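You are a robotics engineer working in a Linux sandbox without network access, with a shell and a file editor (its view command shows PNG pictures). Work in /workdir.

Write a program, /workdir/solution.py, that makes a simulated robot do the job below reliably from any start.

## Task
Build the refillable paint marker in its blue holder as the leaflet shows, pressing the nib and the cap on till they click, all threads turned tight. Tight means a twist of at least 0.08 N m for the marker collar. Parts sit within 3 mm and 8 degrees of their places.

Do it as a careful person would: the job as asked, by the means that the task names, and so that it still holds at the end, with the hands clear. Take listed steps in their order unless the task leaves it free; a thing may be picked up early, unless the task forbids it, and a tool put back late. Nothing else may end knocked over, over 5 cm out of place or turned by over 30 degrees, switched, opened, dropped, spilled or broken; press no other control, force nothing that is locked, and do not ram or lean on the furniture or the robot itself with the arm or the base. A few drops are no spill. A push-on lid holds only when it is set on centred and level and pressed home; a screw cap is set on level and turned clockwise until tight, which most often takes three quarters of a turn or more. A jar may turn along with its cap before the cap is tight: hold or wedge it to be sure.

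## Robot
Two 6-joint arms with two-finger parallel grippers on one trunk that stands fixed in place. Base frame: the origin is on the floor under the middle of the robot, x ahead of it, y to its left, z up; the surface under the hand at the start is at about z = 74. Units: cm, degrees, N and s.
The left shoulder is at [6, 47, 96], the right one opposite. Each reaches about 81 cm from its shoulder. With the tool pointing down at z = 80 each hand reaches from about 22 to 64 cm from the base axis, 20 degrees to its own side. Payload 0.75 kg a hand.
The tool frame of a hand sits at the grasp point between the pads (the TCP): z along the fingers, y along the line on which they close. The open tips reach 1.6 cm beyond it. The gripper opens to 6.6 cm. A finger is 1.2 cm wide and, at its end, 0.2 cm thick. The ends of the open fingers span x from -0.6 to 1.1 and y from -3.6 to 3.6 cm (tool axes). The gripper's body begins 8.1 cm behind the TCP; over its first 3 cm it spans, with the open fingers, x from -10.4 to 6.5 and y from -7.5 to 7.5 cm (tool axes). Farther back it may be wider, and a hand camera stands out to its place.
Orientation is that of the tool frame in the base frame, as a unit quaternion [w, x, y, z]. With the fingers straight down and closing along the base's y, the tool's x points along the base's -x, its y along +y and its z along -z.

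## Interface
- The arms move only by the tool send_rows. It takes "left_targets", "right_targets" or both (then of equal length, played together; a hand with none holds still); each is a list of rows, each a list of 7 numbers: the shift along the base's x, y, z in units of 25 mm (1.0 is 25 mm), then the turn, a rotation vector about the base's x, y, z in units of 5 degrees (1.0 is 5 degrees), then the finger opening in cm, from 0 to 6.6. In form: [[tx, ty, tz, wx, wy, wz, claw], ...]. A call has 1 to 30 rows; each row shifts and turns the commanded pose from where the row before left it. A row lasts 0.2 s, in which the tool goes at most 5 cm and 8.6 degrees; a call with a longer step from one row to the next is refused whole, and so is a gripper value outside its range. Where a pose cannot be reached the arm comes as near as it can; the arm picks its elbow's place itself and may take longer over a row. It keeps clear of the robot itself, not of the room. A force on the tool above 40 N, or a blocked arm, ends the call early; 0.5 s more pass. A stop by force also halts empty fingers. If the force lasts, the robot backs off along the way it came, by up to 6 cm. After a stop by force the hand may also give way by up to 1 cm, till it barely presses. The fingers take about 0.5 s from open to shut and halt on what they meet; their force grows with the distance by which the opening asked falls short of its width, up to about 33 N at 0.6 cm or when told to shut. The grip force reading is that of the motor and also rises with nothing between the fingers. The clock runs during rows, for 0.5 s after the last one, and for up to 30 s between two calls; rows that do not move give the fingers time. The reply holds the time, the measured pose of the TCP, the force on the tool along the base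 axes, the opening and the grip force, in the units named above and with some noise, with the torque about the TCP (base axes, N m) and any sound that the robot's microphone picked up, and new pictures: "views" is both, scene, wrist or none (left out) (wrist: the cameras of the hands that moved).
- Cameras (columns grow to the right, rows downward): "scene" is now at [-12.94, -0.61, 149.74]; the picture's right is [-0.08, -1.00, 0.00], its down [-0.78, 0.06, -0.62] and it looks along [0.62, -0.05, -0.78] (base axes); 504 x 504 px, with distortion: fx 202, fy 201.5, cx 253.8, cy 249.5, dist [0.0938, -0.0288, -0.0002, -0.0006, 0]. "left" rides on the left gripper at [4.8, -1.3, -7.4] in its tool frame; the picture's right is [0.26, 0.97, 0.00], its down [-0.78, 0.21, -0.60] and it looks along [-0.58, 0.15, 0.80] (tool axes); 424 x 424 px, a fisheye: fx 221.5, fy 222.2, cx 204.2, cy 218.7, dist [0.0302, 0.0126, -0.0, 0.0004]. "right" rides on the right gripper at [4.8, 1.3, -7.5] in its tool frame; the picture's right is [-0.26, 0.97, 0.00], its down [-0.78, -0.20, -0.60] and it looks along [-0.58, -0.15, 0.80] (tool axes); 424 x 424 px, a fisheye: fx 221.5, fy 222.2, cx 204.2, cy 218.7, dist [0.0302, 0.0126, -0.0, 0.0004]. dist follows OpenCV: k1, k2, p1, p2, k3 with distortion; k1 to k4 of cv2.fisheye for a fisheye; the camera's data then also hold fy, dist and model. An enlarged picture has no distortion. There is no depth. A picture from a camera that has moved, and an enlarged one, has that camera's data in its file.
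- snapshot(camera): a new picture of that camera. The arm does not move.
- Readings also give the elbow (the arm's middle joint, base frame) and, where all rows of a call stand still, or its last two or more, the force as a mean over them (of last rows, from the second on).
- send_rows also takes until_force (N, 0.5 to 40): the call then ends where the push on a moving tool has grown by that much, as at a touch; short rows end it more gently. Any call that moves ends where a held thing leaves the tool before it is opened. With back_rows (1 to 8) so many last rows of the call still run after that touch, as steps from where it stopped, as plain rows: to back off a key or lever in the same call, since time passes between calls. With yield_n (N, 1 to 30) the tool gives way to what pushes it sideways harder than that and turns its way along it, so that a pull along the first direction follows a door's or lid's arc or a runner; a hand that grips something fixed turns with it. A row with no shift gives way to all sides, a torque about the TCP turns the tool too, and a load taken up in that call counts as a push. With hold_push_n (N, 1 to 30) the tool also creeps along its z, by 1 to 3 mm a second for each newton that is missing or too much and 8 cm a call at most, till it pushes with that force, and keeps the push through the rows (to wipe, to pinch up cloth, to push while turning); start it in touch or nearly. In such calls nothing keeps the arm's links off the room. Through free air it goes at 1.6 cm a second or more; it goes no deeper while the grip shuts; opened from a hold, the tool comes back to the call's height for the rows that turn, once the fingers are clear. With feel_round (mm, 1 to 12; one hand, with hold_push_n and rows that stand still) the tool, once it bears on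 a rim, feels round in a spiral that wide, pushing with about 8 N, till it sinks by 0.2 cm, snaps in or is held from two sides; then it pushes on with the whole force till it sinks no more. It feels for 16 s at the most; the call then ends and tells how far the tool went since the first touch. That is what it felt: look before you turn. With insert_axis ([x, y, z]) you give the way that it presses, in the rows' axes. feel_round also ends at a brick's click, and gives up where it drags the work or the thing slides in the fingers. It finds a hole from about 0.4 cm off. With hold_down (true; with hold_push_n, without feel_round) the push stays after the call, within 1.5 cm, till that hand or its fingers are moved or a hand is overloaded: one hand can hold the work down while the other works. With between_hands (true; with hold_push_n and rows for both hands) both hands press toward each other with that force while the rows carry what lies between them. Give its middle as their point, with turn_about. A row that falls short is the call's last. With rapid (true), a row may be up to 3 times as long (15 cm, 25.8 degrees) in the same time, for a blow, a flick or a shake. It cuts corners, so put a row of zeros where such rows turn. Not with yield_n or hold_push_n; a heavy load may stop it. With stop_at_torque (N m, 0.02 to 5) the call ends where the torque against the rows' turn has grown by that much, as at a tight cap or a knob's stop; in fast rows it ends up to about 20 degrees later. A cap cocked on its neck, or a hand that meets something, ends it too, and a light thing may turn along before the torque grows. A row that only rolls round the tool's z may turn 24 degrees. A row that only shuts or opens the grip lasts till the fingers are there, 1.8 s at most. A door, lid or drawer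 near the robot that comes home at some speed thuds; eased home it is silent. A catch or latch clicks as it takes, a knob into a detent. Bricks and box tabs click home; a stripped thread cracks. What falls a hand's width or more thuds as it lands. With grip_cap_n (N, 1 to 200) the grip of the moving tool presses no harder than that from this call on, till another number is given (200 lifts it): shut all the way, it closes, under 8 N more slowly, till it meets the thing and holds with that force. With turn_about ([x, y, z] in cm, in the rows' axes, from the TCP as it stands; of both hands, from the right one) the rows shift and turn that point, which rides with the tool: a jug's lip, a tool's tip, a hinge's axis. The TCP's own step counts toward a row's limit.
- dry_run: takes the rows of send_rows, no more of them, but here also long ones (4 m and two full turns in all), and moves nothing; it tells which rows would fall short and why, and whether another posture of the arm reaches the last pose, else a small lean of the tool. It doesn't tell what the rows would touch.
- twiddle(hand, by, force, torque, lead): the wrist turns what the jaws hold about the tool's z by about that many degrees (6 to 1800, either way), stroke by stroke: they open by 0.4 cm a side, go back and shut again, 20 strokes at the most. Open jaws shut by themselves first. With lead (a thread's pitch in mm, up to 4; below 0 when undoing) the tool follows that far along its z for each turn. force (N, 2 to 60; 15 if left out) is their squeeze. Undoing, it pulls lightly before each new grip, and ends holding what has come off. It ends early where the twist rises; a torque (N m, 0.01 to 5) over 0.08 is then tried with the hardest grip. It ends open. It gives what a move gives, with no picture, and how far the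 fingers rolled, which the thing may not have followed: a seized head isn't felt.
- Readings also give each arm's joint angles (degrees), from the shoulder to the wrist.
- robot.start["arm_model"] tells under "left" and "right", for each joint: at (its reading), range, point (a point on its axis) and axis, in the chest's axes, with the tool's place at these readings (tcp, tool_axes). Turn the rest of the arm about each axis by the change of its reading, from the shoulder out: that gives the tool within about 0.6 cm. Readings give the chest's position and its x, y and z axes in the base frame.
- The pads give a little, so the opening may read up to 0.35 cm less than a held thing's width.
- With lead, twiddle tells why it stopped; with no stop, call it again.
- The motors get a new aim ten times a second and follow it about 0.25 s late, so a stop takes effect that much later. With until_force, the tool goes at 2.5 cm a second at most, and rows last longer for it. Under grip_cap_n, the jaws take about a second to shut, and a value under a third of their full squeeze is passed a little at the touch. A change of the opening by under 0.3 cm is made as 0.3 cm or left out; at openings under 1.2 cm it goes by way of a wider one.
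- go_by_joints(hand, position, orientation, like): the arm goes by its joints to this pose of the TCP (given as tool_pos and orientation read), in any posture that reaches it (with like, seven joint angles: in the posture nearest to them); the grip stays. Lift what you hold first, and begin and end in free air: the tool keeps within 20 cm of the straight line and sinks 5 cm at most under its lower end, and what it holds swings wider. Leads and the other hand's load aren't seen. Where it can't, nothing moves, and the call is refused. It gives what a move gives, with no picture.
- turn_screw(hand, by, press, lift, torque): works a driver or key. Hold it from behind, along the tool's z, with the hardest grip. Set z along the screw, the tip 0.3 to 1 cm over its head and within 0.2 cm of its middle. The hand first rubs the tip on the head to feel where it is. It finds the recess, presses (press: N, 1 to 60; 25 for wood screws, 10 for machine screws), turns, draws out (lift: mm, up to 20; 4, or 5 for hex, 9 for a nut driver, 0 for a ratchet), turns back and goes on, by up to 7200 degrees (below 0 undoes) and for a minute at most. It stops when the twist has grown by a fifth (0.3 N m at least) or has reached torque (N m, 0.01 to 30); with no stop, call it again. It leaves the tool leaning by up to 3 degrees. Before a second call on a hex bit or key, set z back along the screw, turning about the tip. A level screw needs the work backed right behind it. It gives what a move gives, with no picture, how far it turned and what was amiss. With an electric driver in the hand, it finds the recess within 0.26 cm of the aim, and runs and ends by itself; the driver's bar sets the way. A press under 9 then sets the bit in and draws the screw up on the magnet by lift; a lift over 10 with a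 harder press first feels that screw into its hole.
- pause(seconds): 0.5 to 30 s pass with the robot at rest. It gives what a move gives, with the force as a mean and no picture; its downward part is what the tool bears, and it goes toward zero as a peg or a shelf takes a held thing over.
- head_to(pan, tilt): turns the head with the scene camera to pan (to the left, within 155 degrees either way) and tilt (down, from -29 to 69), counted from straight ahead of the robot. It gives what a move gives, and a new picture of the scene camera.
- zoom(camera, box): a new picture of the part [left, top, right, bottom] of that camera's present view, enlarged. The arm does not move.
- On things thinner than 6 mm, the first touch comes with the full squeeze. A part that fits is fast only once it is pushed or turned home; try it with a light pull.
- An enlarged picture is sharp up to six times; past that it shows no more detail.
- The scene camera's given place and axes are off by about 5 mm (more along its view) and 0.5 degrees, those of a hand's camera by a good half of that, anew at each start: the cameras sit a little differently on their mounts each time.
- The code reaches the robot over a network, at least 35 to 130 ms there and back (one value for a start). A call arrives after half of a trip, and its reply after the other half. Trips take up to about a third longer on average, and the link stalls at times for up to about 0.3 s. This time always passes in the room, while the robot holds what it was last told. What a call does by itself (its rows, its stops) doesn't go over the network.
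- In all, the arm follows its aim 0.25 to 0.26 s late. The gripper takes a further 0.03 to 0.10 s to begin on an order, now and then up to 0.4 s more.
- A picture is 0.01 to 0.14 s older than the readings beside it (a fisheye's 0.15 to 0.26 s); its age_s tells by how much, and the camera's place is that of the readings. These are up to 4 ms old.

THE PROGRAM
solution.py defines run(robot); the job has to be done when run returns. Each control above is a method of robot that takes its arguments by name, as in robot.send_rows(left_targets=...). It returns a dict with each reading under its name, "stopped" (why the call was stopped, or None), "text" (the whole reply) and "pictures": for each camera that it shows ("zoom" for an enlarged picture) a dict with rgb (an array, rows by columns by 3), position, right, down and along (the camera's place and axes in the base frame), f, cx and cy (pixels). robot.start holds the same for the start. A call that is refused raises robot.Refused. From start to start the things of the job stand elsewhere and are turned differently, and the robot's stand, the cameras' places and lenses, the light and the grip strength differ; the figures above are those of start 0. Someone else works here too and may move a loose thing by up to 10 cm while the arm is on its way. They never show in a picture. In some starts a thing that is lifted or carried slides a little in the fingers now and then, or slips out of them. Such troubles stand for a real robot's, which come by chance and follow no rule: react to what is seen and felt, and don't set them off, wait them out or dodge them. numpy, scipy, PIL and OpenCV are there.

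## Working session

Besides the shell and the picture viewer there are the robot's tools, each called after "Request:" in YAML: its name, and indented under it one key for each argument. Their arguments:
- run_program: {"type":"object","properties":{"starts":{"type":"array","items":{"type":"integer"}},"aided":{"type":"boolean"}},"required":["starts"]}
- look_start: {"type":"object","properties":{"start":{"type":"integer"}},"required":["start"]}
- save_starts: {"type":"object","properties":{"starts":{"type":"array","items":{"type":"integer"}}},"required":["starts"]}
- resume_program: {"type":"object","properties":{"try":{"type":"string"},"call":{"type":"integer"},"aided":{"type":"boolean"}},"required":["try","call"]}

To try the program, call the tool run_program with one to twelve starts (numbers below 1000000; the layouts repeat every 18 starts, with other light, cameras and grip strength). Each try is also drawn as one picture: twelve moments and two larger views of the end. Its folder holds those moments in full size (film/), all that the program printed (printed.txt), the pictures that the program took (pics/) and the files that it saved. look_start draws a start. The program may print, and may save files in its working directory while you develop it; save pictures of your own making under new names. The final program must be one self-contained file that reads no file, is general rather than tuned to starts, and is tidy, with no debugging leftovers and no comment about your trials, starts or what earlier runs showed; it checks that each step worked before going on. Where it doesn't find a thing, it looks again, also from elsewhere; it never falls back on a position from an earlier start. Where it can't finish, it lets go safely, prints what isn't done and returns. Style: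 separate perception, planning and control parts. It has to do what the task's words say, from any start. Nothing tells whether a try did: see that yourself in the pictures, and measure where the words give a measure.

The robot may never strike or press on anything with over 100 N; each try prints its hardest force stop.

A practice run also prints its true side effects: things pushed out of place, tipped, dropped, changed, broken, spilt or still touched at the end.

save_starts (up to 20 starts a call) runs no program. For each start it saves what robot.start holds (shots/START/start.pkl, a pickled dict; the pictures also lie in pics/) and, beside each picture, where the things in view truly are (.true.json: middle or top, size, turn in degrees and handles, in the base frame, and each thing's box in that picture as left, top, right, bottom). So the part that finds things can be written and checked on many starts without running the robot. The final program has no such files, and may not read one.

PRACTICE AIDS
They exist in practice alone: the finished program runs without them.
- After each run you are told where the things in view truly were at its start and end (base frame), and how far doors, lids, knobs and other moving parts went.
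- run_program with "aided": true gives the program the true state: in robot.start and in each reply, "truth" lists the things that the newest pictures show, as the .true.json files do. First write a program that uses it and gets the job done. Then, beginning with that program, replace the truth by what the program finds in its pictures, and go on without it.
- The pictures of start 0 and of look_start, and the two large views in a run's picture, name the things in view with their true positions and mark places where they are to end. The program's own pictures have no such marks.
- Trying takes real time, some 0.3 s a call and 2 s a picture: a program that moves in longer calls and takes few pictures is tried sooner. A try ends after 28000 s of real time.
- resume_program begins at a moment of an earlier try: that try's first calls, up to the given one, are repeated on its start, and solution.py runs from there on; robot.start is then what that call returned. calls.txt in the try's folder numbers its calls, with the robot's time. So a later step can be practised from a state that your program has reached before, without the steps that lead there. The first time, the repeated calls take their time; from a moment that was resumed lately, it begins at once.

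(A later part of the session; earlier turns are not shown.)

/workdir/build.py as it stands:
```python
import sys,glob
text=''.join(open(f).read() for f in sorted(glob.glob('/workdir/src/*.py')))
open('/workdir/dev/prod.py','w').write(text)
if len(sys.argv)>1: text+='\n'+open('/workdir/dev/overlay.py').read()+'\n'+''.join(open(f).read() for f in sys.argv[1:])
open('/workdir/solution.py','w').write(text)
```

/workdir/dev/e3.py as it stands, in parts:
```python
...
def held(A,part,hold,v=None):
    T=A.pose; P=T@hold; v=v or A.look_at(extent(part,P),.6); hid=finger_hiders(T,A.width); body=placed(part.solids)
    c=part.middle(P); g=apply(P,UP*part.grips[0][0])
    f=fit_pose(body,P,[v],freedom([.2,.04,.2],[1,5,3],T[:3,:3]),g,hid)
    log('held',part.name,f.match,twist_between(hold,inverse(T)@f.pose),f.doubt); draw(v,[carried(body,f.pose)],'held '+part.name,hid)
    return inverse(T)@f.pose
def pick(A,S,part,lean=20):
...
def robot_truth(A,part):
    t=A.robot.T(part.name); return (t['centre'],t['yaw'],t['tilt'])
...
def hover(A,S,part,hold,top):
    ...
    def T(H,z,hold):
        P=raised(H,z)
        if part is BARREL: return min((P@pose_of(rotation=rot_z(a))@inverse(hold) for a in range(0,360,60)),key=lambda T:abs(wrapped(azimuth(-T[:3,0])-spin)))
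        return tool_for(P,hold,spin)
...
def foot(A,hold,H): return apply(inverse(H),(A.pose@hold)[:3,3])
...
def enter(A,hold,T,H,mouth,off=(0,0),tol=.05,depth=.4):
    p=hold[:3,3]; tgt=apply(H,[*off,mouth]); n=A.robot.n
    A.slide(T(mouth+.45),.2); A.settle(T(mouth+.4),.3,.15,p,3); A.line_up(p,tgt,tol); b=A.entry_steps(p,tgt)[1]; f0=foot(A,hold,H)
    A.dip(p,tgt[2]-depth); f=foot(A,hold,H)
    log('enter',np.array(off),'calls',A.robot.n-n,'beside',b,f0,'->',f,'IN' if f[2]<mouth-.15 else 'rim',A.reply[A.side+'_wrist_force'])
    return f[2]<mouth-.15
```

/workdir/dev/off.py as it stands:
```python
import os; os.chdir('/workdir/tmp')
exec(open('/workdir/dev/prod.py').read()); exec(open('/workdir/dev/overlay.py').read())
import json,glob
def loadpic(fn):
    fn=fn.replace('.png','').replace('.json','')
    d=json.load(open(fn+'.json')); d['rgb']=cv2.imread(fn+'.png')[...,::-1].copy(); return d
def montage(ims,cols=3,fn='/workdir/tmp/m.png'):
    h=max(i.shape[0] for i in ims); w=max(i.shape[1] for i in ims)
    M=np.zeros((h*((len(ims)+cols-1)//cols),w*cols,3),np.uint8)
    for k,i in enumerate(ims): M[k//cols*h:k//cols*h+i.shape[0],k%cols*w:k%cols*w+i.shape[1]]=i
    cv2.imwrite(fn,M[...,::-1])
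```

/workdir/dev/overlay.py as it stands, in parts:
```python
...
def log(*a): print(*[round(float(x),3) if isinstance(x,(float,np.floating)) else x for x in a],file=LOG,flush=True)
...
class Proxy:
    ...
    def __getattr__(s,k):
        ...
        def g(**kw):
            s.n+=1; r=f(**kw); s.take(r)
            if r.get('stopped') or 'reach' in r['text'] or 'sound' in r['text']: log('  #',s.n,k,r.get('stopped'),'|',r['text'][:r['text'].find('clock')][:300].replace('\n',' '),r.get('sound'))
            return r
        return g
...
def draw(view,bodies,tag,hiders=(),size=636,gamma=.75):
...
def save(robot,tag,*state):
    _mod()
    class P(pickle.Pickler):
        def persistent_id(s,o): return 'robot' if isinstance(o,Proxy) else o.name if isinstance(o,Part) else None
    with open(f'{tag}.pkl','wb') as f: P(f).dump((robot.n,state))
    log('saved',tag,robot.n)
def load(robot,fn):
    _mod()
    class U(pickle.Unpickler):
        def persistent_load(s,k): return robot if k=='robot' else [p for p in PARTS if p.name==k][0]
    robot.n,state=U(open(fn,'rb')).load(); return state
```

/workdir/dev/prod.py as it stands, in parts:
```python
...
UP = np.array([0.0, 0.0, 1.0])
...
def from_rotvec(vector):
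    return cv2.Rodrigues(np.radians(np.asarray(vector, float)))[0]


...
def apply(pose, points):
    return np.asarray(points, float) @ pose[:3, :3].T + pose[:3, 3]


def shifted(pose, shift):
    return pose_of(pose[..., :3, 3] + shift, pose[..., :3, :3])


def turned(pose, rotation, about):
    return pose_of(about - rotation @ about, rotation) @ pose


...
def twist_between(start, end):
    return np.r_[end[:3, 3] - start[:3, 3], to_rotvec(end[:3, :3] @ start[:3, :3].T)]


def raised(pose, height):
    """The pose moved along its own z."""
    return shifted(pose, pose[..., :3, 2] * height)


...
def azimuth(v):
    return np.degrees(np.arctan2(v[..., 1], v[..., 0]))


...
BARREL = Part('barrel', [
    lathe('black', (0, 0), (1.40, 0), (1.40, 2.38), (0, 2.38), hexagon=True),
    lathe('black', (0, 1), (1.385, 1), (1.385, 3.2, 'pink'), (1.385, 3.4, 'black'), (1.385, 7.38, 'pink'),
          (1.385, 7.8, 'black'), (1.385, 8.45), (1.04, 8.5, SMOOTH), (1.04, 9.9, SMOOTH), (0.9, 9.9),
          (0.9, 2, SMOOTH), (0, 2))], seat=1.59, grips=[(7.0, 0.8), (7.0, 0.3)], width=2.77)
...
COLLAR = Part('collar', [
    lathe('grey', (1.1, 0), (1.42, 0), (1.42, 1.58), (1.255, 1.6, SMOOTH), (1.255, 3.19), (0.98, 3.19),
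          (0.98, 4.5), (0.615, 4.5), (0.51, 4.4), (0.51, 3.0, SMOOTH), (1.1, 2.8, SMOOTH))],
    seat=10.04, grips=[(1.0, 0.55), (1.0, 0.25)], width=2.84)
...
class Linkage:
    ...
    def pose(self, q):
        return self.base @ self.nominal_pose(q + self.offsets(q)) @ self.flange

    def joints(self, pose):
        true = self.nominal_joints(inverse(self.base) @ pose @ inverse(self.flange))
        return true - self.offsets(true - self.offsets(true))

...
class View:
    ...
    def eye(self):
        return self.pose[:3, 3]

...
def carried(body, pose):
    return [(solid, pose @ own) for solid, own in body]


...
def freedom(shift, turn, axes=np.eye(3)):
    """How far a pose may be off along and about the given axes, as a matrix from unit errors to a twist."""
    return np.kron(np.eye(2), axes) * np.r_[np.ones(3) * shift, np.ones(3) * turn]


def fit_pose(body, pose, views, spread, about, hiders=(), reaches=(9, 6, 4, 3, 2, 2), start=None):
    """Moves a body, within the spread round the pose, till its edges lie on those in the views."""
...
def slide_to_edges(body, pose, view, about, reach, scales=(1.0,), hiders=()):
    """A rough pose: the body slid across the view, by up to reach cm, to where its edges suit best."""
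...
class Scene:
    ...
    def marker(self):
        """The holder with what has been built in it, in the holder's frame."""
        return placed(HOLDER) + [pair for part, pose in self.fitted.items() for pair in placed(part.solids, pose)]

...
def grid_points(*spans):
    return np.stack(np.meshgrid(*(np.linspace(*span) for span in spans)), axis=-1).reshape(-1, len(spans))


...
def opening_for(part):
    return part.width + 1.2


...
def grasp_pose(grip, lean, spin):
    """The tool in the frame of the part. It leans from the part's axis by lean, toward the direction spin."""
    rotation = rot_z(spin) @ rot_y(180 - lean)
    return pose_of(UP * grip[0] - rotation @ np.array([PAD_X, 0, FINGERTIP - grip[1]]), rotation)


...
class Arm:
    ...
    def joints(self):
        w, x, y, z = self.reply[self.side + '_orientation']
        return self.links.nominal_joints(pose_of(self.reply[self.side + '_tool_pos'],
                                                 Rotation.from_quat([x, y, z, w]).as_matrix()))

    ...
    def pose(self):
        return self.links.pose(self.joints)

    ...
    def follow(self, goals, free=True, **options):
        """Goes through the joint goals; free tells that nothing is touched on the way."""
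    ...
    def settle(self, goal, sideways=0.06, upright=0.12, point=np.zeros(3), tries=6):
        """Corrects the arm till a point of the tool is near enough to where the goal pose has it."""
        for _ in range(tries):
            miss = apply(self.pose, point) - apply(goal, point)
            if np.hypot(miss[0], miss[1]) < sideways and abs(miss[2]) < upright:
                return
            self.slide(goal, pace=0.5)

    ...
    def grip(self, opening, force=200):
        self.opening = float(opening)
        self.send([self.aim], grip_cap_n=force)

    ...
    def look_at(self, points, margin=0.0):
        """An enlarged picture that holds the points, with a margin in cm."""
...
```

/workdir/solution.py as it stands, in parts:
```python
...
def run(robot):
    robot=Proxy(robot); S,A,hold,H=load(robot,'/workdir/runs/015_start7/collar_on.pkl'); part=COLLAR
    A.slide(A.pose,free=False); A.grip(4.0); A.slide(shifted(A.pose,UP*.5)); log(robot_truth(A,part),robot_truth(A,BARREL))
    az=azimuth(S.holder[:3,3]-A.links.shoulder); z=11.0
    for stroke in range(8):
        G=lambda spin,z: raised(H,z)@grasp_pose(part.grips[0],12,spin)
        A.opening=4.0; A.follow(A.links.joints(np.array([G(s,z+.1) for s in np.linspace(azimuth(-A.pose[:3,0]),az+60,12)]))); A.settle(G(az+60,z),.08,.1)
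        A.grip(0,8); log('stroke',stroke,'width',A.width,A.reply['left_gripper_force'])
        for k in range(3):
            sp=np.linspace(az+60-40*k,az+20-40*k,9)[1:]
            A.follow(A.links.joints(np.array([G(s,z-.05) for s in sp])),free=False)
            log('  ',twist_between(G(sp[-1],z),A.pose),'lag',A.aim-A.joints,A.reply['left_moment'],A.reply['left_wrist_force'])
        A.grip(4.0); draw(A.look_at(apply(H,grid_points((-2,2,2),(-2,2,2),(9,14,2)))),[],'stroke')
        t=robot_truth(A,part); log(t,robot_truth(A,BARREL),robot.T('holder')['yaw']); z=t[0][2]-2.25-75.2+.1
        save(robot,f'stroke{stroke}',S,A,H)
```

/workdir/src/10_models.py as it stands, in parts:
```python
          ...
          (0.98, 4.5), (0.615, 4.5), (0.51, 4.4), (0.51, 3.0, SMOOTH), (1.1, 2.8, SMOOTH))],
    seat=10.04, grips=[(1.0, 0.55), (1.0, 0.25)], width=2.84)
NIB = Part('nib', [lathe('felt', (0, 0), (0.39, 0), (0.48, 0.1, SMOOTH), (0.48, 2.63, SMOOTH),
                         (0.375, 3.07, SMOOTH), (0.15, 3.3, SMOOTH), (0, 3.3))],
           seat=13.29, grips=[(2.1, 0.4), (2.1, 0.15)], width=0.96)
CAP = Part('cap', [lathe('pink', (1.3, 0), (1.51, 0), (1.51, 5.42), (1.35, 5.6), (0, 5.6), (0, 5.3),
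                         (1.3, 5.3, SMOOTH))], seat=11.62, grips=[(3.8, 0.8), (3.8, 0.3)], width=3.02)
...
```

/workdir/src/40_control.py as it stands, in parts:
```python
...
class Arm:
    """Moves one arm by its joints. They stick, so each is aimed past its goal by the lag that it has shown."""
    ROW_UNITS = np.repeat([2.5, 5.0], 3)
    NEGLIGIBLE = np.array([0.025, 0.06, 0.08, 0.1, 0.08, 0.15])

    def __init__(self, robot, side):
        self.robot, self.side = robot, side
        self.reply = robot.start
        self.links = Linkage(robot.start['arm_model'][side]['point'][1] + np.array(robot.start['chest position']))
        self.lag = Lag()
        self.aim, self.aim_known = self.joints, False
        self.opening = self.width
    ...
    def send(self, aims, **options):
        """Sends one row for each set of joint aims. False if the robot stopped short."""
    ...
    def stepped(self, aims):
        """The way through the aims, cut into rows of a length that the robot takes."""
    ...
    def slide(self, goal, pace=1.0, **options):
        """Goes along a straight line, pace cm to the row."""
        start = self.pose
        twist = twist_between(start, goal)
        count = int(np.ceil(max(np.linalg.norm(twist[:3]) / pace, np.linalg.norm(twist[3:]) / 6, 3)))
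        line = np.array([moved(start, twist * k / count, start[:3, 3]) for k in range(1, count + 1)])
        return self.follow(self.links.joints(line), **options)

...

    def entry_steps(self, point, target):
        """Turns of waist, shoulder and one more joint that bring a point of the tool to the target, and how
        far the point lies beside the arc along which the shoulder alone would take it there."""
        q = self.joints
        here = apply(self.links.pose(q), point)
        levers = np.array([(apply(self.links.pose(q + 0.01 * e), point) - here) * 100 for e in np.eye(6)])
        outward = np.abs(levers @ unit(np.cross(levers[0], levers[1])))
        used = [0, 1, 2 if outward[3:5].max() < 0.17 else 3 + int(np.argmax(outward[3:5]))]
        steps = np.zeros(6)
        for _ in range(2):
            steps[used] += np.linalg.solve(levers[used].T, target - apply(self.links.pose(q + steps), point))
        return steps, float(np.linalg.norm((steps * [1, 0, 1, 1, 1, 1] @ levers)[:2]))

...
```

```bash
cd /workdir; cut -c1-170 $(ls -d runs/016*)/log.txt
```

```text
([39.5, 7.5, 88.5], 49.0, 0) ([39.5, 7.5, 81.7], -88.0, 0)
stroke 0 width 2.73 5.9
   [-0.04  0.06 -0.21  0.27  0.14  0.36] lag [ 0.24 -2.06  0.03 -0.33 -0.39  0.76] [0.18, 0.07, 0.02] [5.5, -5.8, -2.1]
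   [ 0.11 -0.05 -0.11 -0.12  0.05  0.22] lag [ 0.11 -0.42 -0.87 -0.08  0.44  0.41] [-0.06, -0.19, 0.03] [-4.6, 4.0, 0.2]
   [ 0.03  0.01 -0.05  0.18 -0.08  0.06] lag [ 0.24 -0.27 -0.97 -0.4   0.28  0.51] [-0.07, -0.16, 0.02] [-5.7, 5.0, -1.4]
([39.5, 7.5, 88.4], -67.0, 0) ([39.5, 7.5, 81.7], -93.0, 0) -90.0
saved stroke0 182
stroke 1 width 2.67 6.9
   [ 0.06  0.01  0.   -0.23  0.05  0.43] lag [ 0.07 -2.02  0.34  0.01 -0.4   0.43] [0.14, 0.11, 0.03] [5.3, -7.2, -0.7]
   [-0.04  0.03  0.   -0.02 -0.16  0.4 ] lag [ 0.25 -0.31 -0.86 -0.35  0.2   0.7 ] [-0.02, -0.12, 0.02] [-4.2, 4.7, 0.4]
   [-0.01 -0.   -0.02  0.18 -0.05  0.31] lag [ 0.26 -0.51 -0.53 -0.36 -0.11  0.64] [-0.05, -0.23, 0.05] [-5.1, 5.1, -0.7]
([39.5, 7.5, 88.3], 175.0, 0) ([39.5, 7.5, 81.7], -94.0, 0) -90.0
saved stroke1 189
stroke 2 width 2.67 7.0
   [-0.09  0.14 -0.25  0.26  0.15  0.47] lag [ 0.24 -2.05 -0.   -0.3  -0.1   0.76] [0.19, 0.02, -0.02] [4.6, -7.2, -1.7]
   [ 0.01  0.06 -0.09  0.19  0.12  0.39] lag [ 0.19 -0.51 -0.53 -0.27 -0.22  0.64] [0.03, -0.12, -0.01] [-5.3, 5.4, 0.0]
   [-0.    0.11 -0.06 -0.04  0.06  0.22] lag [ 0.1  -0.27 -0.93 -0.06  0.12  0.24] [-0.04, -0.21, 0.02] [-4.3, 4.8, -1.5]
([39.5, 7.5, 88.2], 58.0, 0) ([39.5, 7.5, 81.7], -92.0, 0) -90.0
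saved stroke2 197
stroke 3 width 2.67 7.3
   [ 0.04  0.02 -0.03 -0.14  0.26  0.21] lag [ 0.31 -2.02  0.09  0.11 -0.33  0.58] [0.13, 0.04, 0.01] [5.5, -6.6, -1.9]
   [ 0.03  0.05 -0.03  0.05  0.06  0.13] lag [ 0.4  -0.42 -0.56 -0.23 -0.23  0.74] [0.14, 0.12, -0.03] [-1.8, 2.3, 0.0]
   [-0.01  0.06 -0.05 -0.1  -0.27  0.09] lag [ 0.48 -0.13 -1.12 -0.33  0.39  0.7 ] [-0.11, -0.16, 0.1] [-5.6, 3.7, -1.5]
([39.5, 7.5, 88.1], -63.0, 0) ([39.5, 7.5, 81.7], -93.0, 0) -90.0
saved stroke3 209
stroke 4 width 2.67 6.4
   [-0.05  0.03 -0.01  0.12  0.07  0.46] lag [ 0.52 -1.97  0.27 -0.22 -0.59  0.91] [-0.03, -0.03, 0.01] [4.0, -5.7, -2.3]
   [ 0.    0.06 -0.02  0.2   0.09  0.14] lag [ 0.44 -0.49 -0.22 -0.21 -0.55  0.55] [0.14, 0.06, 0.0] [-2.6, 1.4, -0.2]
   [ 0.05  0.07 -0.03  0.02 -0.03  0.22] lag [ 0.38 -0.39 -0.44 -0.15 -0.2   0.51] [-0.1, -0.22, 0.04] [-5.4, 4.1, -0.7]
([39.5, 7.5, 88.0], 178.0, 0) ([39.5, 7.5, 81.7], -94.0, 0) -90.0
saved stroke4 218
stroke 5 width 2.67 7.4
   [ 0.05 -0.09  0.07  0.01 -0.38  0.21] lag [ 0.51 -1.99  0.23 -0.45 -0.51  0.87] [0.14, 0.03, 0.06] [4.1, -6.0, -0.5]
   [-0.01 -0.07  0.04 -0.26 -0.25  0.65] lag [ 0.47 -0.22 -0.78 -0.17  0.06  1.13] [-0.13, -0.12, 0.01] [-5.1, 4.5, 0.4]
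   [-0.01 -0.11  0.03 -0.11 -0.23  0.4 ] lag [ 0.49 -0.32 -0.58 -0.14 -0.12  0.86] [-0.12, -0.02, 0.07] [-6.8, 5.6, 0.1]
([39.5, 7.5, 87.9], 57.0, 0) ([39.5, 7.5, 81.7], -95.0, 0) -90.0
saved stroke5 229
stroke 6 width 2.67 7.8
   [ 0.03 -0.02 -0.09  0.04  0.09  0.23] lag [ 0.28 -2.04  0.09 -0.03 -0.42  0.51] [0.1, -0.01, 0.05] [5.6, -7.0, -2.3]
   [-0.01  0.   -0.09  0.12  0.01  0.23] lag [ 0.35 -0.32 -0.74 -0.21 -0.03  0.67] [-0.09, -0.13, 0.02] [-3.8, 3.7, 0.8]
   [ 0.03 -0.04 -0.09  0.21  0.11  0.36] lag [ 0.34 -0.48 -0.45 -0.19 -0.23  0.82] [-0.09, -0.2, 0.02] [-5.9, 5.3, 0.3]
([39.5, 7.5, 87.8], -62.0, 0) ([39.5, 7.5, 81.7], -94.0, 0) -90.0
saved stroke6 237
stroke 7 width 2.7 7.0
   [ 0.01 -0.13  0.1   0.08 -0.39  0.58] lag [ 0.57 -1.92  0.2  -0.57 -0.56  1.19] [0.09, 0.04, 0.03] [5.0, -6.7, -0.1]
   [ 0.01 -0.04  0.06 -0.04 -0.    0.39] lag [ 0.33 -0.21 -0.65 -0.04 -0.26  0.58] [-0.05, -0.11, 0.04] [-4.7, 5.6, 1.0]
   [-0.   -0.06  0.04 -0.1  -0.21  0.65] lag [ 0.4  -0.05 -0.98 -0.11  0.21  0.86] [-0.1, -0.12, 0.04] [-4.7, 4.6, 1.2]
([39.5, 7.5, 87.7], 178.0, 0) ([39.5, 7.5, 81.7], -94.0, 0) -90.0
saved stroke7 244
```

```bash
cd /workdir; tail -3 runs/016_start7/calls.txt; cat > dev/e4.py <<'E'
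def run(robot):
    robot=Proxy(robot); S,A,H=load(robot,'/workdir/runs/016_start7/stroke7.pkl'); part=COLLAR
    az=azimuth(S.holder[:3,3]-A.links.shoulder); z=10.35
    for stroke,(force,n,d) in enumerate([(8,3,40),(8,6,20),(8,4,15),(8,3,10),(14,4,5),(22,4,5),(200,5,4)]):
        G=lambda spin,z: raised(H,z)@grasp_pose(part.grips[0],12,spin)
        A.opening=4.0; A.follow(A.links.joints(np.array([G(s,z+.1) for s in np.linspace(azimuth(-A.pose[:3,0]),az+50,12)]))); A.settle(G(az+50,z),.08,.1)
        A.grip(0,force); log('stroke',stroke,'width',A.width,A.reply['left_gripper_force'])
        for k in range(n):
            sp=np.linspace(az+50-d*k,az+50-d*k-d,9)[1:]
            A.follow(A.links.joints(np.array([G(s,z-.05) for s in sp])),free=False)
            log('  ',twist_between(G(sp[-1],z),A.pose)[3:],'lag',(A.aim-A.joints)[3:],A.reply['left_moment'],A.reply['text'][-60:].replace('\n',' '))
        A.grip(4.0); draw(A.look_at(apply(H,grid_points((-2,2,2),(-2,2,2),(9,14,2)))),[],'stroke')
        t=robot_truth(A,part); log(t,robot_truth(A,BARREL),robot.T('holder')['yaw']); z=t[0][2]-2.25-75.2+.1
        save(robot,f'stroke{stroke}',S,A,H)
E
python3 build.py dev/e3.py dev/e4.py
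```

```text
242 353.1 s send_rows
243 354.6 s send_rows
244 354.6 s zoom
```

Request:
resume_program:
  try: "runs/016_start7"
  call: 244
  aided: true

```text
start 7: the program ran to its end; ended at 477 s after 65 calls; force stops 0; side effects: none; picture: runs/017_start7/film.png
truly, at the start (base frame, cm): marker barrel middle [32.6, -5.2, 80.1], turned -84.0 degrees; mixing ball middle [27.5, 21.5, 76.8], turned 90.0 degrees; marker valve middle [30.6, 14.4, 77.2], turned 96.0 degrees; foam ring middle [46.6, 17.5, 75.6], turned -2.0 degrees; marker collar middle [27.2, -2.4, 77.4], turned -33.0 degrees; felt nib middle [35.4, 15.1, 76.8], turned 17.0 degrees; broad marker cap middle [44.0, -4.4, 78.0], turned 9.0 degrees; marker holder middle [39.5, 7.5, 77.1], turned -90.0 degrees; marker parts board middle [34.5, 7.5, 75.8], turned -90.0 degrees; marker leaflet middle [67.8, 12.0, 87.3], turned -75.0 degrees
truly, at the end (base frame, cm): marker barrel middle [39.3, 7.6, 81.7], turned -99.0 degrees; marker collar middle [39.3, 7.6, 87.6], turned 39.0 degrees; felt nib middle [35.4, 15.1, 76.8], turned 17.0 degrees; broad marker cap middle [44.0, -4.4, 78.0], turned 9.0 degrees; marker holder middle [39.3, 7.6, 77.1], turned -95.0 degrees; marker parts board middle [34.5, 7.5, 75.8], turned -90.0 degrees; marker leaflet middle [67.8, 12.0, 87.3], turned -75.0 degrees
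```

```bash
cd /workdir; cut -c1-170 $(ls -d runs/017*)/log.txt
```

```text
stroke 0 width 2.75 6.1
   [-0.12 -0.36  0.32] lag [-0.33  0.13  0.75] [0.16, 0.07, 0.02] .0, 1.0, 0.0], [0.0, 0.0, 1.0]] head pan, tilt: [-5.7, 60.5]
   [-0.05 -0.17  0.5 ] lag [-0.18  0.34  0.79] [-0.1, -0.08, 0.03] .0, 1.0, 0.0], [0.0, 0.0, 1.0]] head pan, tilt: [-5.7, 60.5]
   [ 0.22 -0.06  0.7 ] lag [-0.23  0.14  1.01] [-0.05, -0.13, 0.12] .0, 1.0, 0.0], [0.0, 0.0, 1.0]] head pan, tilt: [-5.7, 60.5]
([39.5, 7.5, 87.6], 60.0, 0) ([39.5, 7.5, 81.7], -95.0, 0) -90.0
saved stroke0 252
stroke 1 width 2.75 6.4
   [-0.21 -0.14  0.55] lag [-0.36 -0.41  1.3 ] [0.14, 0.02, 0.1] .0, 1.0, 0.0], [0.0, 0.0, 1.0]] head pan, tilt: [-5.7, 60.5]
   [-0.41  0.01  0.89] lag [-0.17 -0.22  1.57] [0.13, 0.05, 0.14] .0, 1.0, 0.0], [0.0, 0.0, 1.0]] head pan, tilt: [-5.7, 60.5]
   [-0.34  0.28  0.41] lag [0.18 0.13 0.85] [-0.06, -0.15, 0.1] .0, 1.0, 0.0], [0.0, 0.0, 1.0]] head pan, tilt: [-5.7, 60.5]
   [-0.07  0.15  0.47] lag [-0.19  0.12  1.17] [0.03, 0.1, 0.1] .0, 1.0, 0.0], [0.0, 0.0, 1.0]] head pan, tilt: [-5.7, 60.5]
   [-0.23  0.22  0.29] lag [0.08 0.24 0.75] [-0.06, -0.13, 0.08] .0, 1.0, 0.0], [0.0, 0.0, 1.0]] head pan, tilt: [-5.7, 60.5]
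   [-0.29  0.17  0.7 ] lag [0.06 0.45 1.28] [0.09, 0.05, 0.16] .0, 1.0, 0.0], [0.0, 0.0, 1.0]] head pan, tilt: [-5.7, 60.5]
([39.5, 7.5, 87.6], 49.0, 0) ([39.5, 7.5, 81.7], -95.0, 0) -90.0
saved stroke1 263
stroke 2 width 2.7 6.9
   [-0.25 -0.25  0.67] lag [-0.27 -0.27  1.31] [0.17, 0.02, 0.05] .0, 1.0, 0.0], [0.0, 0.0, 1.0]] head pan, tilt: [-5.7, 60.5]
   [-0.42 -0.35  0.89] lag [-0.36  0.13  1.72] [0.17, 0.05, 0.12] .0, 1.0, 0.0], [0.0, 0.0, 1.0]] head pan, tilt: [-5.7, 60.5]
   [-0.28 -0.38  0.51] lag [-0.39  0.21  1.37] [-0.09, -0.1, 0.07] .0, 1.0, 0.0], [0.0, 0.0, 1.0]] head pan, tilt: [-5.7, 60.5]
   [-0.27 -0.02  0.5 ] lag [-0.03  0.14  1.13] [0.14, 0.12, 0.08] .0, 1.0, 0.0], [0.0, 0.0, 1.0]] head pan, tilt: [-5.7, 60.5]
([39.5, 7.5, 87.6], 49.0, 0) ([39.5, 7.5, 81.7], -94.0, 0) -90.0
saved stroke2 271
stroke 3 width 2.7 6.9
   [-0.25 -0.16  0.76] lag [-0.35 -0.33  1.44] [0.12, 0.03, 0.14] .0, 1.0, 0.0], [0.0, 0.0, 1.0]] head pan, tilt: [-5.7, 60.5]
   [-0.38 -0.33  0.65] lag [-0.44  0.05  1.38] [0.16, 0.08, 0.05] .0, 1.0, 0.0], [0.0, 0.0, 1.0]] head pan, tilt: [-5.7, 60.5]
   [-0.32 -0.02  0.89] lag [-0.24 -0.13  1.52] [0.13, 0.06, 0.18] .0, 1.0, 0.0], [0.0, 0.0, 1.0]] head pan, tilt: [-5.7, 60.5]
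([39.5, 7.5, 87.6], 48.0, 0) ([39.5, 7.5, 81.7], -95.0, 0) -91.0
saved stroke3 278
stroke 4 width 2.67 12.1
   [-0.37 -0.08  0.82] lag [-0.23 -0.08  1.57] [0.21, 0.03, 0.15] .0, 1.0, 0.0], [0.0, 0.0, 1.0]] head pan, tilt: [-5.7, 60.5]
   [-0.37  0.31  1.2 ] lag [ 0.11 -0.52  1.64] [0.16, 0.03, 0.21] .0, 1.0, 0.0], [0.0, 0.0, 1.0]] head pan, tilt: [-5.7, 60.5]
   [-0.5  -0.2   0.87] lag [-0.32  0.31  1.72] [-0.08, -0.05, 0.16] .0, 1.0, 0.0], [0.0, 0.0, 1.0]] head pan, tilt: [-5.7, 60.5]
   [-0.49 -0.19  0.75] lag [-0.31  0.41  1.61] [0.12, 0.03, 0.15] .0, 1.0, 0.0], [0.0, 0.0, 1.0]] head pan, tilt: [-5.7, 60.5]
([39.5, 7.5, 87.6], 42.0, 0) ([39.5, 7.5, 81.7], -95.0, 0) -91.0
saved stroke4 288
stroke 5 width 2.65 22.4
   [-0.59 -0.06  1.72] lag [-0.15  0.01  2.3 ] [0.12, 0.08, 0.26] .0, 1.0, 0.0], [0.0, 0.0, 1.0]] head pan, tilt: [-5.7, 60.5]
   [-0.76 -0.08  2.21] lag [-0.17  0.15  2.77] [0.21, 0.08, 0.38] .0, 1.0, 0.0], [0.0, 0.0, 1.0]] head pan, tilt: [-5.7, 60.5]
   [-0.64  0.06  1.44] lag [0.   0.18 1.93] [0.15, 0.05, 0.31] .0, 1.0, 0.0], [0.0, 0.0, 1.0]] head pan, tilt: [-5.7, 60.5]
   [-0.38  0.03  1.23] lag [-0.18 -0.03  1.87] [0.04, 0.0, 0.24] .0, 1.0, 0.0], [0.0, 0.0, 1.0]] head pan, tilt: [-5.7, 60.5]
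([39.5, 7.5, 87.6], 41.0, 0) ([39.5, 7.5, 81.7], -96.0, 0) -92.0
saved stroke5 297
stroke 6 width 2.65 25.0
   [-0.41  0.04  1.19] lag [-0.08  0.45  1.73] [-0.01, -0.07, 0.18] , 0.0001], [0.0, -0.0001, 1.0]] head pan, tilt: [-5.7, 60.5]
   [-0.49  0.03  1.96] lag [-0.18  0.37  2.55] [0.21, 0.07, 0.29] .0, 1.0, 0.0], [0.0, 0.0, 1.0]] head pan, tilt: [-5.7, 60.5]
   [-0.63  0.23  2.37] lag [0.01 0.37 2.89] [0.02, -0.02, 0.38] .0, 1.0, 0.0], [0.0, 0.0, 1.0]] head pan, tilt: [-5.7, 60.5]
   [-0.64  0.18  2.55] lag [-0.1   0.45  3.14] [0.2, 0.04, 0.42] .0, 1.0, 0.0], [0.0, 0.0, 1.0]] head pan, tilt: [-5.7, 60.5]
   [-0.33  0.49  1.58] lag [ 0.2  -0.03  1.89] [0.16, 0.07, 0.32] .0, 1.0, 0.0], [0.0, 0.0, 1.0]] head pan, tilt: [-5.7, 60.5]
([39.3, 7.6, 87.6], 39.0, 0) ([39.3, 7.6, 81.7], -99.0, 0) -95.0
saved stroke6 309
```

```bash
cd /workdir
python3 - <<'E'
s=open('src/40_control.py').read()
a=s.index('    def entry_steps')
s=s[:a]+'''    def levers(self, point):
        """How far a point of the tool moves for a degree of each joint."""
        q = self.joints
        here = apply(self.links.pose(q), point)
        return np.array([(apply(self.links.pose(q + 0.01 * e), point) - here) * 100 for e in np.eye(6)])

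    def press(self, point, start, end):
        """Bears straight down at a point of the tool, with a force that goes from start to end."""
        q = self.joints
        sinking = self.links.joints(shifted(self.pose, -UP * 0.5)) - self.links.joints(self.pose)
        lead = self.lag.lead(np.clip(sinking / 0.1, -1, 1))
        give = -self.levers(point)[:, 2] * (180 / np.pi) ** 2 / 100 / self.STIFFNESS
        return self.send(self.stepped([q + lead + give * force for force in np.linspace(start, end, 5)[1:]]))

'''+s[a:]
s=s.replace('''        q = self.joints
        here = apply(self.links.pose(q), point)
        levers = np.array([(apply(self.links.pose(q + 0.01 * e), point) - here) * 100 for e in np.eye(6)])
        outward''','''        q, levers = self.joints, self.levers(point)
        outward''')
s=s.replace('''    NEGLIGIBLE =''','''    STIFFNESS = np.array([43.0, 265.0, 227.0, 10.4, 37.1, 10.4])
    NEGLIGIBLE =''')
open('src/40_control.py','w').write(s)
s=open('src/10_models.py').read()
s=s.replace("seat=10.04","seat=10.15")
open('src/10_models.py','w').write(s)
s=open('dev/e3.py').read()
s=s.replace('''    f=fit_pose(body,P,[v],freedom([.2,.04,.2],[1,5,3],T[:3,:3]),g,hid)
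''','''    starts=[P]+[slide_to_edges(body,turned(P,from_rotvec(T[:3,1]*a),g),v,g,.5,(.97,1,1.03),hid) for a in (0,-6,6)]
    f=max((fit_pose(body,P,[v],freedom([.25,.05,.25],[1,6,3],T[:3,:3]),g,hid,start=s) for s in starts),key=lambda f:f.match)
''')
open('dev/e3.py','w').write(s)
s=open('dev/overlay.py').read()
s=s.replace("if r.get('stopped') or 'reach' in r['text'] or 'sound' in r['text']: log('  #',s.n,k,r.get('stopped'),'|',r['text'][:r['text'].find('clock')][:300].replace('\\n',' '),r.get('sound'))",
"""odd={a:b for a,b in r.items() if a not in s.start and a not in('truth','pictures') and 'mean' not in a and k!='zoom'}
            if r.get('stopped') or odd or (k=='send_rows' and not r['text'].startswith('clock')): log('  #',s.n,k,r.get('stopped'),'|',r['text'][:r['text'].find('clock')][:200].replace('\\n',' '),str(odd)[:200])""")
open('dev/overlay.py','w').write(s)
E
cat > dev/e4.py <<'E'
def run(robot):
    robot=Proxy(robot); S,A,H=load(robot,'/workdir/runs/017_start7/stroke4.pkl'); S.fitted[COLLAR]=raised(np.eye(4),COLLAR.seat)
    A.slide(shifted(A.pose,UP*6))
    for part,top,mouth,low in ((NIB,14.65,14.55,12.5),(CAP,16.8,13.3,11)):
        hold=pick(A,S,part); hold,T,H=hover(A,S,part,hold,top)
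        if part is CAP: enter(A,hold,T,H,14.6)
        enter(A,hold,T,H,mouth)
        z=mouth-.4
        while z>low:
            z-=.4; A.slide(T(z),.15,free=False); f=foot(A,hold,H); log('  z',z,f,A.reply['left_wrist_force'])
            if f[2]>z+.3: break
        log(robot_truth(A,part)); save(robot,part.name+'_on',S,A,hold,H)
        for F in range(4,33,4):
            A.press(hold[:3,3],F-4,F); log('  F',F,foot(A,hold,H),A.reply['left_wrist_force'],A.reply['left_moment'])
        A.press(hold[:3,3],F,0)
        draw(A.look_at(apply(H,grid_points((-2,2,2),(-2,2,2),(11,17,2)))),[],'down '+part.name); log('held truth',robot_truth(A,part))
        A.grip(opening_for(part)); A.slide(shifted(A.pose,UP*4)); S.fitted[part]=raised(np.eye(4),part.seat)
        draw(A.look_at(apply(H,grid_points((-2,2,2),(-2,2,2),(11,17,2)))),[carried(S.marker(),H)],'end '+part.name); log('free truth',robot_truth(A,part))
        save(robot,part.name,S,A)
E
python3 build.py dev/e3.py dev/e4.py; sed -n 286,290p runs/017_start7/calls.txt
```

```text
286 439.6 s send_rows
287 441.1 s send_rows
288 441.2 s zoom
289 444.2 s send_rows
290 445.4 s send_rows
```

Request:
resume_program:
  try: "runs/017_start7"
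  call: 288
  aided: true

```text
start 7: the program ran to its end; ended at 566 s after 98 calls; force stops 0; side effects: none; picture: runs/018_start7/film.png
truly, at the start (base frame, cm): marker barrel middle [32.6, -5.2, 80.1], turned -84.0 degrees; mixing ball middle [27.5, 21.5, 76.8], turned 90.0 degrees; marker valve middle [30.6, 14.4, 77.2], turned 96.0 degrees; foam ring middle [46.6, 17.5, 75.6], turned -2.0 degrees; marker collar middle [27.2, -2.4, 77.4], turned -33.0 degrees; felt nib middle [35.4, 15.1, 76.8], turned 17.0 degrees; broad marker cap middle [44.0, -4.4, 78.0], turned 9.0 degrees; marker holder middle [39.5, 7.5, 77.1], turned -90.0 degrees; marker parts board middle [34.5, 7.5, 75.8], turned -90.0 degrees; marker leaflet middle [67.8, 12.0, 87.3], turned -75.0 degrees
truly, at the end (base frame, cm): marker barrel middle [39.4, 7.6, 81.7], turned -91.0 degrees; marker collar middle [39.4, 7.6, 87.6], turned 46.0 degrees; felt nib middle [50.6, 1.6, 74.5], turned -89.0 degrees; broad marker cap middle [39.6, -2.2, 78.0], turned 12.0 degrees; marker holder middle [39.4, 7.6, 77.1], turned -91.0 degrees; marker parts board middle [34.5, 7.5, 75.8], turned -90.0 degrees; marker leaflet middle [67.8, 12.0, 87.3], turned -75.0 degrees
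```

```bash
cd /workdir; cut -c1-200 $(ls -d runs/018*)/log.txt
```

```text
  # 289 send_rows None |  {"left joints allow a turn about the tool's z of": [200.0, -140.0]}
cost inf 0.0
  # 290 send_rows None |  {"left joints allow a turn about the tool's z of": [240.0, -100.0]}
  # 291 send_rows None |  {"left joints allow a turn about the tool's z of": [240.0, -100.0]}
refine nib 0.91 [-0.03  0.09  0.1  -0.18  0.25  0.01] [0.02 0.01 0.04 0.13 0.23 9.88]
  # 293 send_rows None |  {"left joints allow a turn about the tool's z of": [250.0, -100.0]}
  # 294 send_rows None |  {"left joints allow a turn about the tool's z of": [250.0, -100.0]}
  # 295 send_rows None |  {"left joints allow a turn about the tool's z of": [250.0, -100.0]}
  # 296 send_rows None |  {"left joints allow a turn about the tool's z of": [250.0, -100.0]}
at grasp [-0.04  0.04 -0.02 -0.05  0.21  0.11]
  # 297 send_rows None |  {"left joints allow a turn about the tool's z of": [250.0, -100.0]}
width 0.7 25.0 ([35.5, 15.1, 76.9], 17.0, 1)
  # 298 send_rows None |  {"left joints allow a turn about the tool's z of": [240.0, -100.0]}
lifted 0.7
held nib 0.464 [ 0.    0.1   0.06 -0.68  0.47  2.25] [0.12 0.02 0.1  0.32 1.23 2.19]
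  # 300 send_rows None |  {"left joints allow a turn about the tool's z of": [170.0, -180.0]}
  # 301 send_rows None |  {"left joints allow a turn about the tool's z of": [170.0, -180.0]}
  # 302 send_rows None |  {"left joints allow a turn about the tool's z of": [170.0, -180.0]}
  # 303 snapshot None | take {'taken': ''}
loc 0.807 [ 0.01  0.02  0.02 -0.08 -0.02 -0.02]
held nib 0.556 [ 0.   -0.    0.02  0.16  0.45 -0.56] [0.11 0.1  0.13 1.06 1.22 2.2 ]
marker 0.762 [-0.03  0.02  0.06  0.02 -0.14 -0.01] [0.01 0.01 0.03 0.07 0.07 0.3 ]
  # 305 send_rows None |  {"left joints allow a turn about the tool's z of": [170.0, -180.0]}
  # 306 send_rows None |  {"left joints allow a turn about the tool's z of": [170.0, -180.0]}
  # 307 send_rows None |  {"left joints allow a turn about the tool's z of": [170.0, -180.0]}
  # 308 send_rows None |  {"left joints allow a turn about the tool's z of": [170.0, -180.0]}
  # 309 send_rows None |  {"left joints allow a turn about the tool's z of": [170.0, -180.0]}
enter [0 0] calls 5 beside 0.023 [ 0.02 -0.06 15.1 ] -> [ 0.03  0.01 14.34] IN [-1.3, 1.3, 0.7]
  # 310 send_rows None |  {"left joints allow a turn about the tool's z of": [170.0, -170.0]}
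  z 13.75 [ 0.03  0.06 13.69] [0.2, -0.5, 3.1]
  # 311 send_rows None |  {"left joints allow a turn about the tool's z of": [170.0, -180.0]}
  z 13.35 [ 0.07  0.02 13.46] [1.0, -1.0, 3.9]
  # 312 send_rows None |  {"left joints allow a turn about the tool's z of": [170.0, -180.0]}
  z 12.95 [ 0.25 -0.24 13.44] [1.1, -0.1, 9.4]
([39.7, 7.3, 90.3], -33.0, 2)
saved nib_on 312
  # 313 send_rows None |  {"left joints allow a turn about the tool's z of": [170.0, -180.0]}
  F 4 [ 0.27 -0.25 13.41] [-0.7, 0.8, 11.6] [-0.1, -0.1, 0.01]
  # 314 send_rows None |  {"left joints allow a turn about the tool's z of": [170.0, -180.0], 'heard': 'snap'}
  F 8 [ 0.27 -0.13 13.3 ] [1.4, -1.4, 15.0] [0.12, -0.01, 0.0]
  # 315 send_rows None |  {"left joints allow a turn about the tool's z of": [170.0, -180.0]}
  F 12 [ 0.14  0.07 13.27] [-0.1, -1.3, 18.5] [-0.14, -0.16, 0.02]
  # 316 send_rows None |  {"left joints allow a turn about the tool's z of": [170.0, -180.0]}
  F 16 [-0.05  0.29 13.19] [1.8, -2.4, 20.5] [-0.17, -0.16, 0.02]
  # 317 send_rows None |  {"left joints allow a turn about the tool's z of": [170.0, -180.0]}
  F 20 [-0.18  0.54 13.09] [5.5, -5.5, 27.2] [-0.09, -0.04, 0.0]
  # 318 send_rows None |  {"left joints allow a turn about the tool's z of": [170.0, -180.0]}
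  F 24 [-0.39  0.78 13.04] [3.1, -4.6, 35.1] [-0.2, -0.16, 0.04]
  # 319 send_rows None |  {"left joints allow a turn about the tool's z of": [170.0, -180.0]}
  F 28 [-0.56  1.02 13.05] [6.0, -7.9, 38.8] [-0.17, -0.16, 0.03]
  # 320 send_rows None |  {"left joints allow a turn about the tool's z of": [170.0, -180.0], 'heard': 'pop'}
  F 32 [-0.66  1.08 13.07] [3.2, -3.2, 5.1] [-0.18, -0.13, 0.0]
  # 321 send_rows None |  {"left joints allow a turn about the tool's z of": [170.0, -180.0]}
held truth ([40.3, 6.7, 93.3], -32.0, 10)
  # 323 send_rows None |  {"left joints allow a turn about the tool's z of": [170.0, -180.0], 'heard': 'thud'}
  # 324 send_rows None |  {"left joints allow a turn about the tool's z of": [170.0, -170.0]}
free truth ([50.6, 1.6, 74.5], -89.0, 90)
saved nib 325
cost 0.562 290.0
  # 326 send_rows None |  {"left joints allow a turn about the tool's z of": [150.0, -200.0]}
  # 327 send_rows None |  {"left joints allow a turn about the tool's z of": [150.0, -200.0]}
refine cap 0.034 [ 0.   -0.02 -0.02 -0.    0.01  0.  ] [ 0.02  0.04  0.07  0.27  0.26 10.  ]
  # 329 send_rows None |  {"left joints allow a turn about the tool's z of": [150.0, -200.0]}
  # 330 send_rows None |  {"left joints allow a turn about the tool's z of": [150.0, -190.0]}
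  # 331 send_rows None |  {"left joints allow a turn about the tool's z of": [150.0, -200.0]}
  # 332 send_rows None |  {"left joints allow a turn about the tool's z of": [150.0, -200.0]}
  # 333 send_rows None |  {"left joints allow a turn about the tool's z of": [150.0, -200.0]}
  # 334 send_rows None |  {"left joints allow a turn about the tool's z of": [150.0, -200.0]}
  # 335 send_rows None |  {"left joints allow a turn about the tool's z of": [150.0, -200.0]}
  # 336 send_rows None |  {"left joints allow a turn about the tool's z of": [150.0, -200.0]}
  # 337 send_rows None |  {"left joints allow a turn about the tool's z of": [150.0, -200.0]}
at grasp [-0.21  0.02 -0.23 -0.26  0.52  0.44]
  # 338 send_rows None |  {"left joints allow a turn about the tool's z of": [150.0, -200.0]}
width 0.0 19.5 ([39.6, -2.3, 78.0], 11.0, 1)
  # 339 send_rows None |  {"left joints allow a turn about the tool's z of": [150.0, -190.0]}
lifted 0.0
held cap 0.022 [ 0.08  0.09  0.02 -0.44 -1.46  1.34] [0.04 0.09 0.12 0.81 0.65 2.4 ]
  # 341 send_rows None |  {"left joints allow a turn about the tool's z of": [170.0, -170.0]}
  # 342 send_rows None |  {"left joints allow a turn about the tool's z of": [170.0, -170.0]}
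  # 343 send_rows None |  {"left joints allow a turn about the tool's z of": [170.0, -170.0]}
  # 344 snapshot None | take {'taken': ''}
loc 0.825 [-0.    0.09  0.04 -0.11  0.01 -0.01]
held cap 0.041 [-0.45 -0.03  0.09  0.07 -2.61 -0.15] [0.1  0.08 0.23 2.54 2.12 2.86]
marker 0.734 [-0.   -0.05  0.03  0.16 -0.12 -0.01] [0.02 0.02 0.05 0.1  0.1  0.3 ]
  # 346 send_rows None |  {"left joints allow a turn about the tool's z of": [170.0, -170.0]}
  # 347 send_rows None |  {"left joints allow a turn about the tool's z of": [170.0, -170.0]}
  # 348 send_rows None |  {"left joints allow a turn about the tool's z of": [170.0, -170.0]}
  # 349 send_rows None |  {"left joints allow a turn about the tool's z of": [170.0, -180.0]}
  # 350 send_rows None |  {"left joints allow a turn about the tool's z of": [170.0, -170.0]}
  # 351 send_rows None |  {"left joints allow a turn about the tool's z of": [170.0, -170.0]}
  # 352 send_rows None |  {"left joints allow a turn about the tool's z of": [170.0, -170.0]}
  # 353 send_rows None |  {"left joints allow a turn about the tool's z of": [170.0, -170.0]}
  # 354 send_rows None |  {"left joints allow a turn about the tool's z of": [170.0, -170.0]}
  # 355 send_rows None |  {"left joints allow a turn about the tool's z of": [170.0, -170.0]}
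  # 356 send_rows None |  {"left joints allow a turn about the tool's z of": [170.0, -170.0]}
  # 357 send_rows None |  {"left joints allow a turn about the tool's z of": [170.0, -170.0]}
  # 358 send_rows None |  {"left joints allow a turn about the tool's z of": [170.0, -170.0]}
enter [0 0] calls 13 beside 0.115 [ 0.13  0.03 15.36] -> [ 0.11  0.33 14.12] IN [-0.4, -1.3, 1.8]
  # 359 send_rows None |  {"left joints allow a turn about the tool's z of": [170.0, -170.0]}
  # 360 send_rows None |  {"left joints allow a turn about the tool's z of": [170.0, -180.0]}
  # 361 send_rows None |  {"left joints allow a turn about the tool's z of": [170.0, -170.0]}
  # 362 send_rows None |  {"left joints allow a turn about the tool's z of": [170.0, -170.0]}
  # 363 send_rows None |  {"left joints allow a turn about the tool's z of": [170.0, -170.0]}
  # 364 send_rows None |  {"left joints allow a turn about the tool's z of": [170.0, -170.0]}
  # 365 send_rows None |  {"left joints allow a turn about the tool's z of": [170.0, -170.0]}
  # 366 send_rows None |  {"left joints allow a turn about the tool's z of": [170.0, -170.0]}
  # 367 send_rows None |  {"left joints allow a turn about the tool's z of": [170.0, -170.0]}
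  # 368 send_rows None |  {"left joints allow a turn about the tool's z of": [170.0, -170.0]}
  # 369 send_rows None |  {"left joints allow a turn about the tool's z of": [170.0, -170.0]}
  # 370 send_rows None |  {"left joints allow a turn about the tool's z of": [170.0, -170.0]}
enter [0 0] calls 12 beside 0.032 [ 0.02  0.02 13.32] -> [ 0.01  0.17 12.81] IN [0.0, -0.9, 2.7]
  # 371 send_rows None |  {"left joints allow a turn about the tool's z of": [170.0, -180.0]}
  z 12.5 [-0.15  0.27 12.09] [1.6, -2.2, 7.5]
  # 372 send_rows None |  {"left joints allow a turn about the tool's z of": [170.0, -180.0]}
  z 12.1 [-0.08  0.12 12.12] [-2.7, 3.3, 4.2]
  # 373 send_rows None |  {"left joints allow a turn about the tool's z of": [170.0, -170.0]}
  z 11.7 [ 0.04  0.04 12.1 ] [1.1, -1.0, 12.0]
([39.6, -2.2, 78.0], 12.0, 0)
saved cap_on 373
  # 374 send_rows None |  {"left joints allow a turn about the tool's z of": [170.0, -170.0]}
  F 4 [-0.17  0.27 12.05] [1.7, -2.6, 14.1] [0.12, 0.14, -0.04]
  # 375 send_rows None |  {"left joints allow a turn about the tool's z of": [170.0, -170.0]}
  F 8 [-0.37  0.6  12.05] [1.6, -2.2, 16.5] [0.05, 0.01, -0.02]
  # 376 send_rows None |  {"left joints allow a turn about the tool's z of": [170.0, -170.0]}
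  F 12 [-0.8   1.09 12.04] [3.8, -4.7, 18.5] [-0.03, 0.02, 0.0]
  # 377 send_rows None |  {"left joints allow a turn about the tool's z of": [170.0, -170.0]}
  F 16 [-1.15  1.54 12.03] [5.0, -6.2, 21.1] [-0.16, -0.2, -0.04]
  # 378 send_rows None |  {"left joints allow a turn about the tool's z of": [170.0, -170.0]}
  F 20 [-1.59  2.06 12.11] [8.9, -9.3, 25.6] [-0.03, 0.01, 0.02]
  # 379 send_rows None |  {"left joints allow a turn about the tool's z of": [170.0, -170.0]}
  F 24 [-2.28  2.79 12.17] [6.8, -9.1, 30.0] [-0.19, -0.09, 0.0]
  # 380 send_rows None |  {"left joints allow a turn about the tool's z of": [170.0, -170.0]}
  F 28 [-3.13  3.72 12.22] [7.0, -8.6, 34.9] [0.04, 0.05, -0.06]
  # 381 send_rows None |  {"left joints allow a turn about the tool's z of": [170.0, -170.0]}
  F 32 [-4.34  5.01 12.16] [3.4, -6.0, 38.7] [0.02, 0.15, 0.0]
  # 382 send_rows None |  {"left joints allow a turn about the tool's z of": [170.0, -170.0]}
held truth ([39.6, -2.2, 78.0], 12.0, 0)
  # 384 send_rows None |  {"left joints allow a turn about the tool's z of": [170.0, -170.0]}
  # 385 send_rows None |  {"left joints allow a turn about the tool's z of": [170.0, -170.0]}
free truth ([39.6, -2.2, 78.0], 12.0, 0)
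saved cap 386
```

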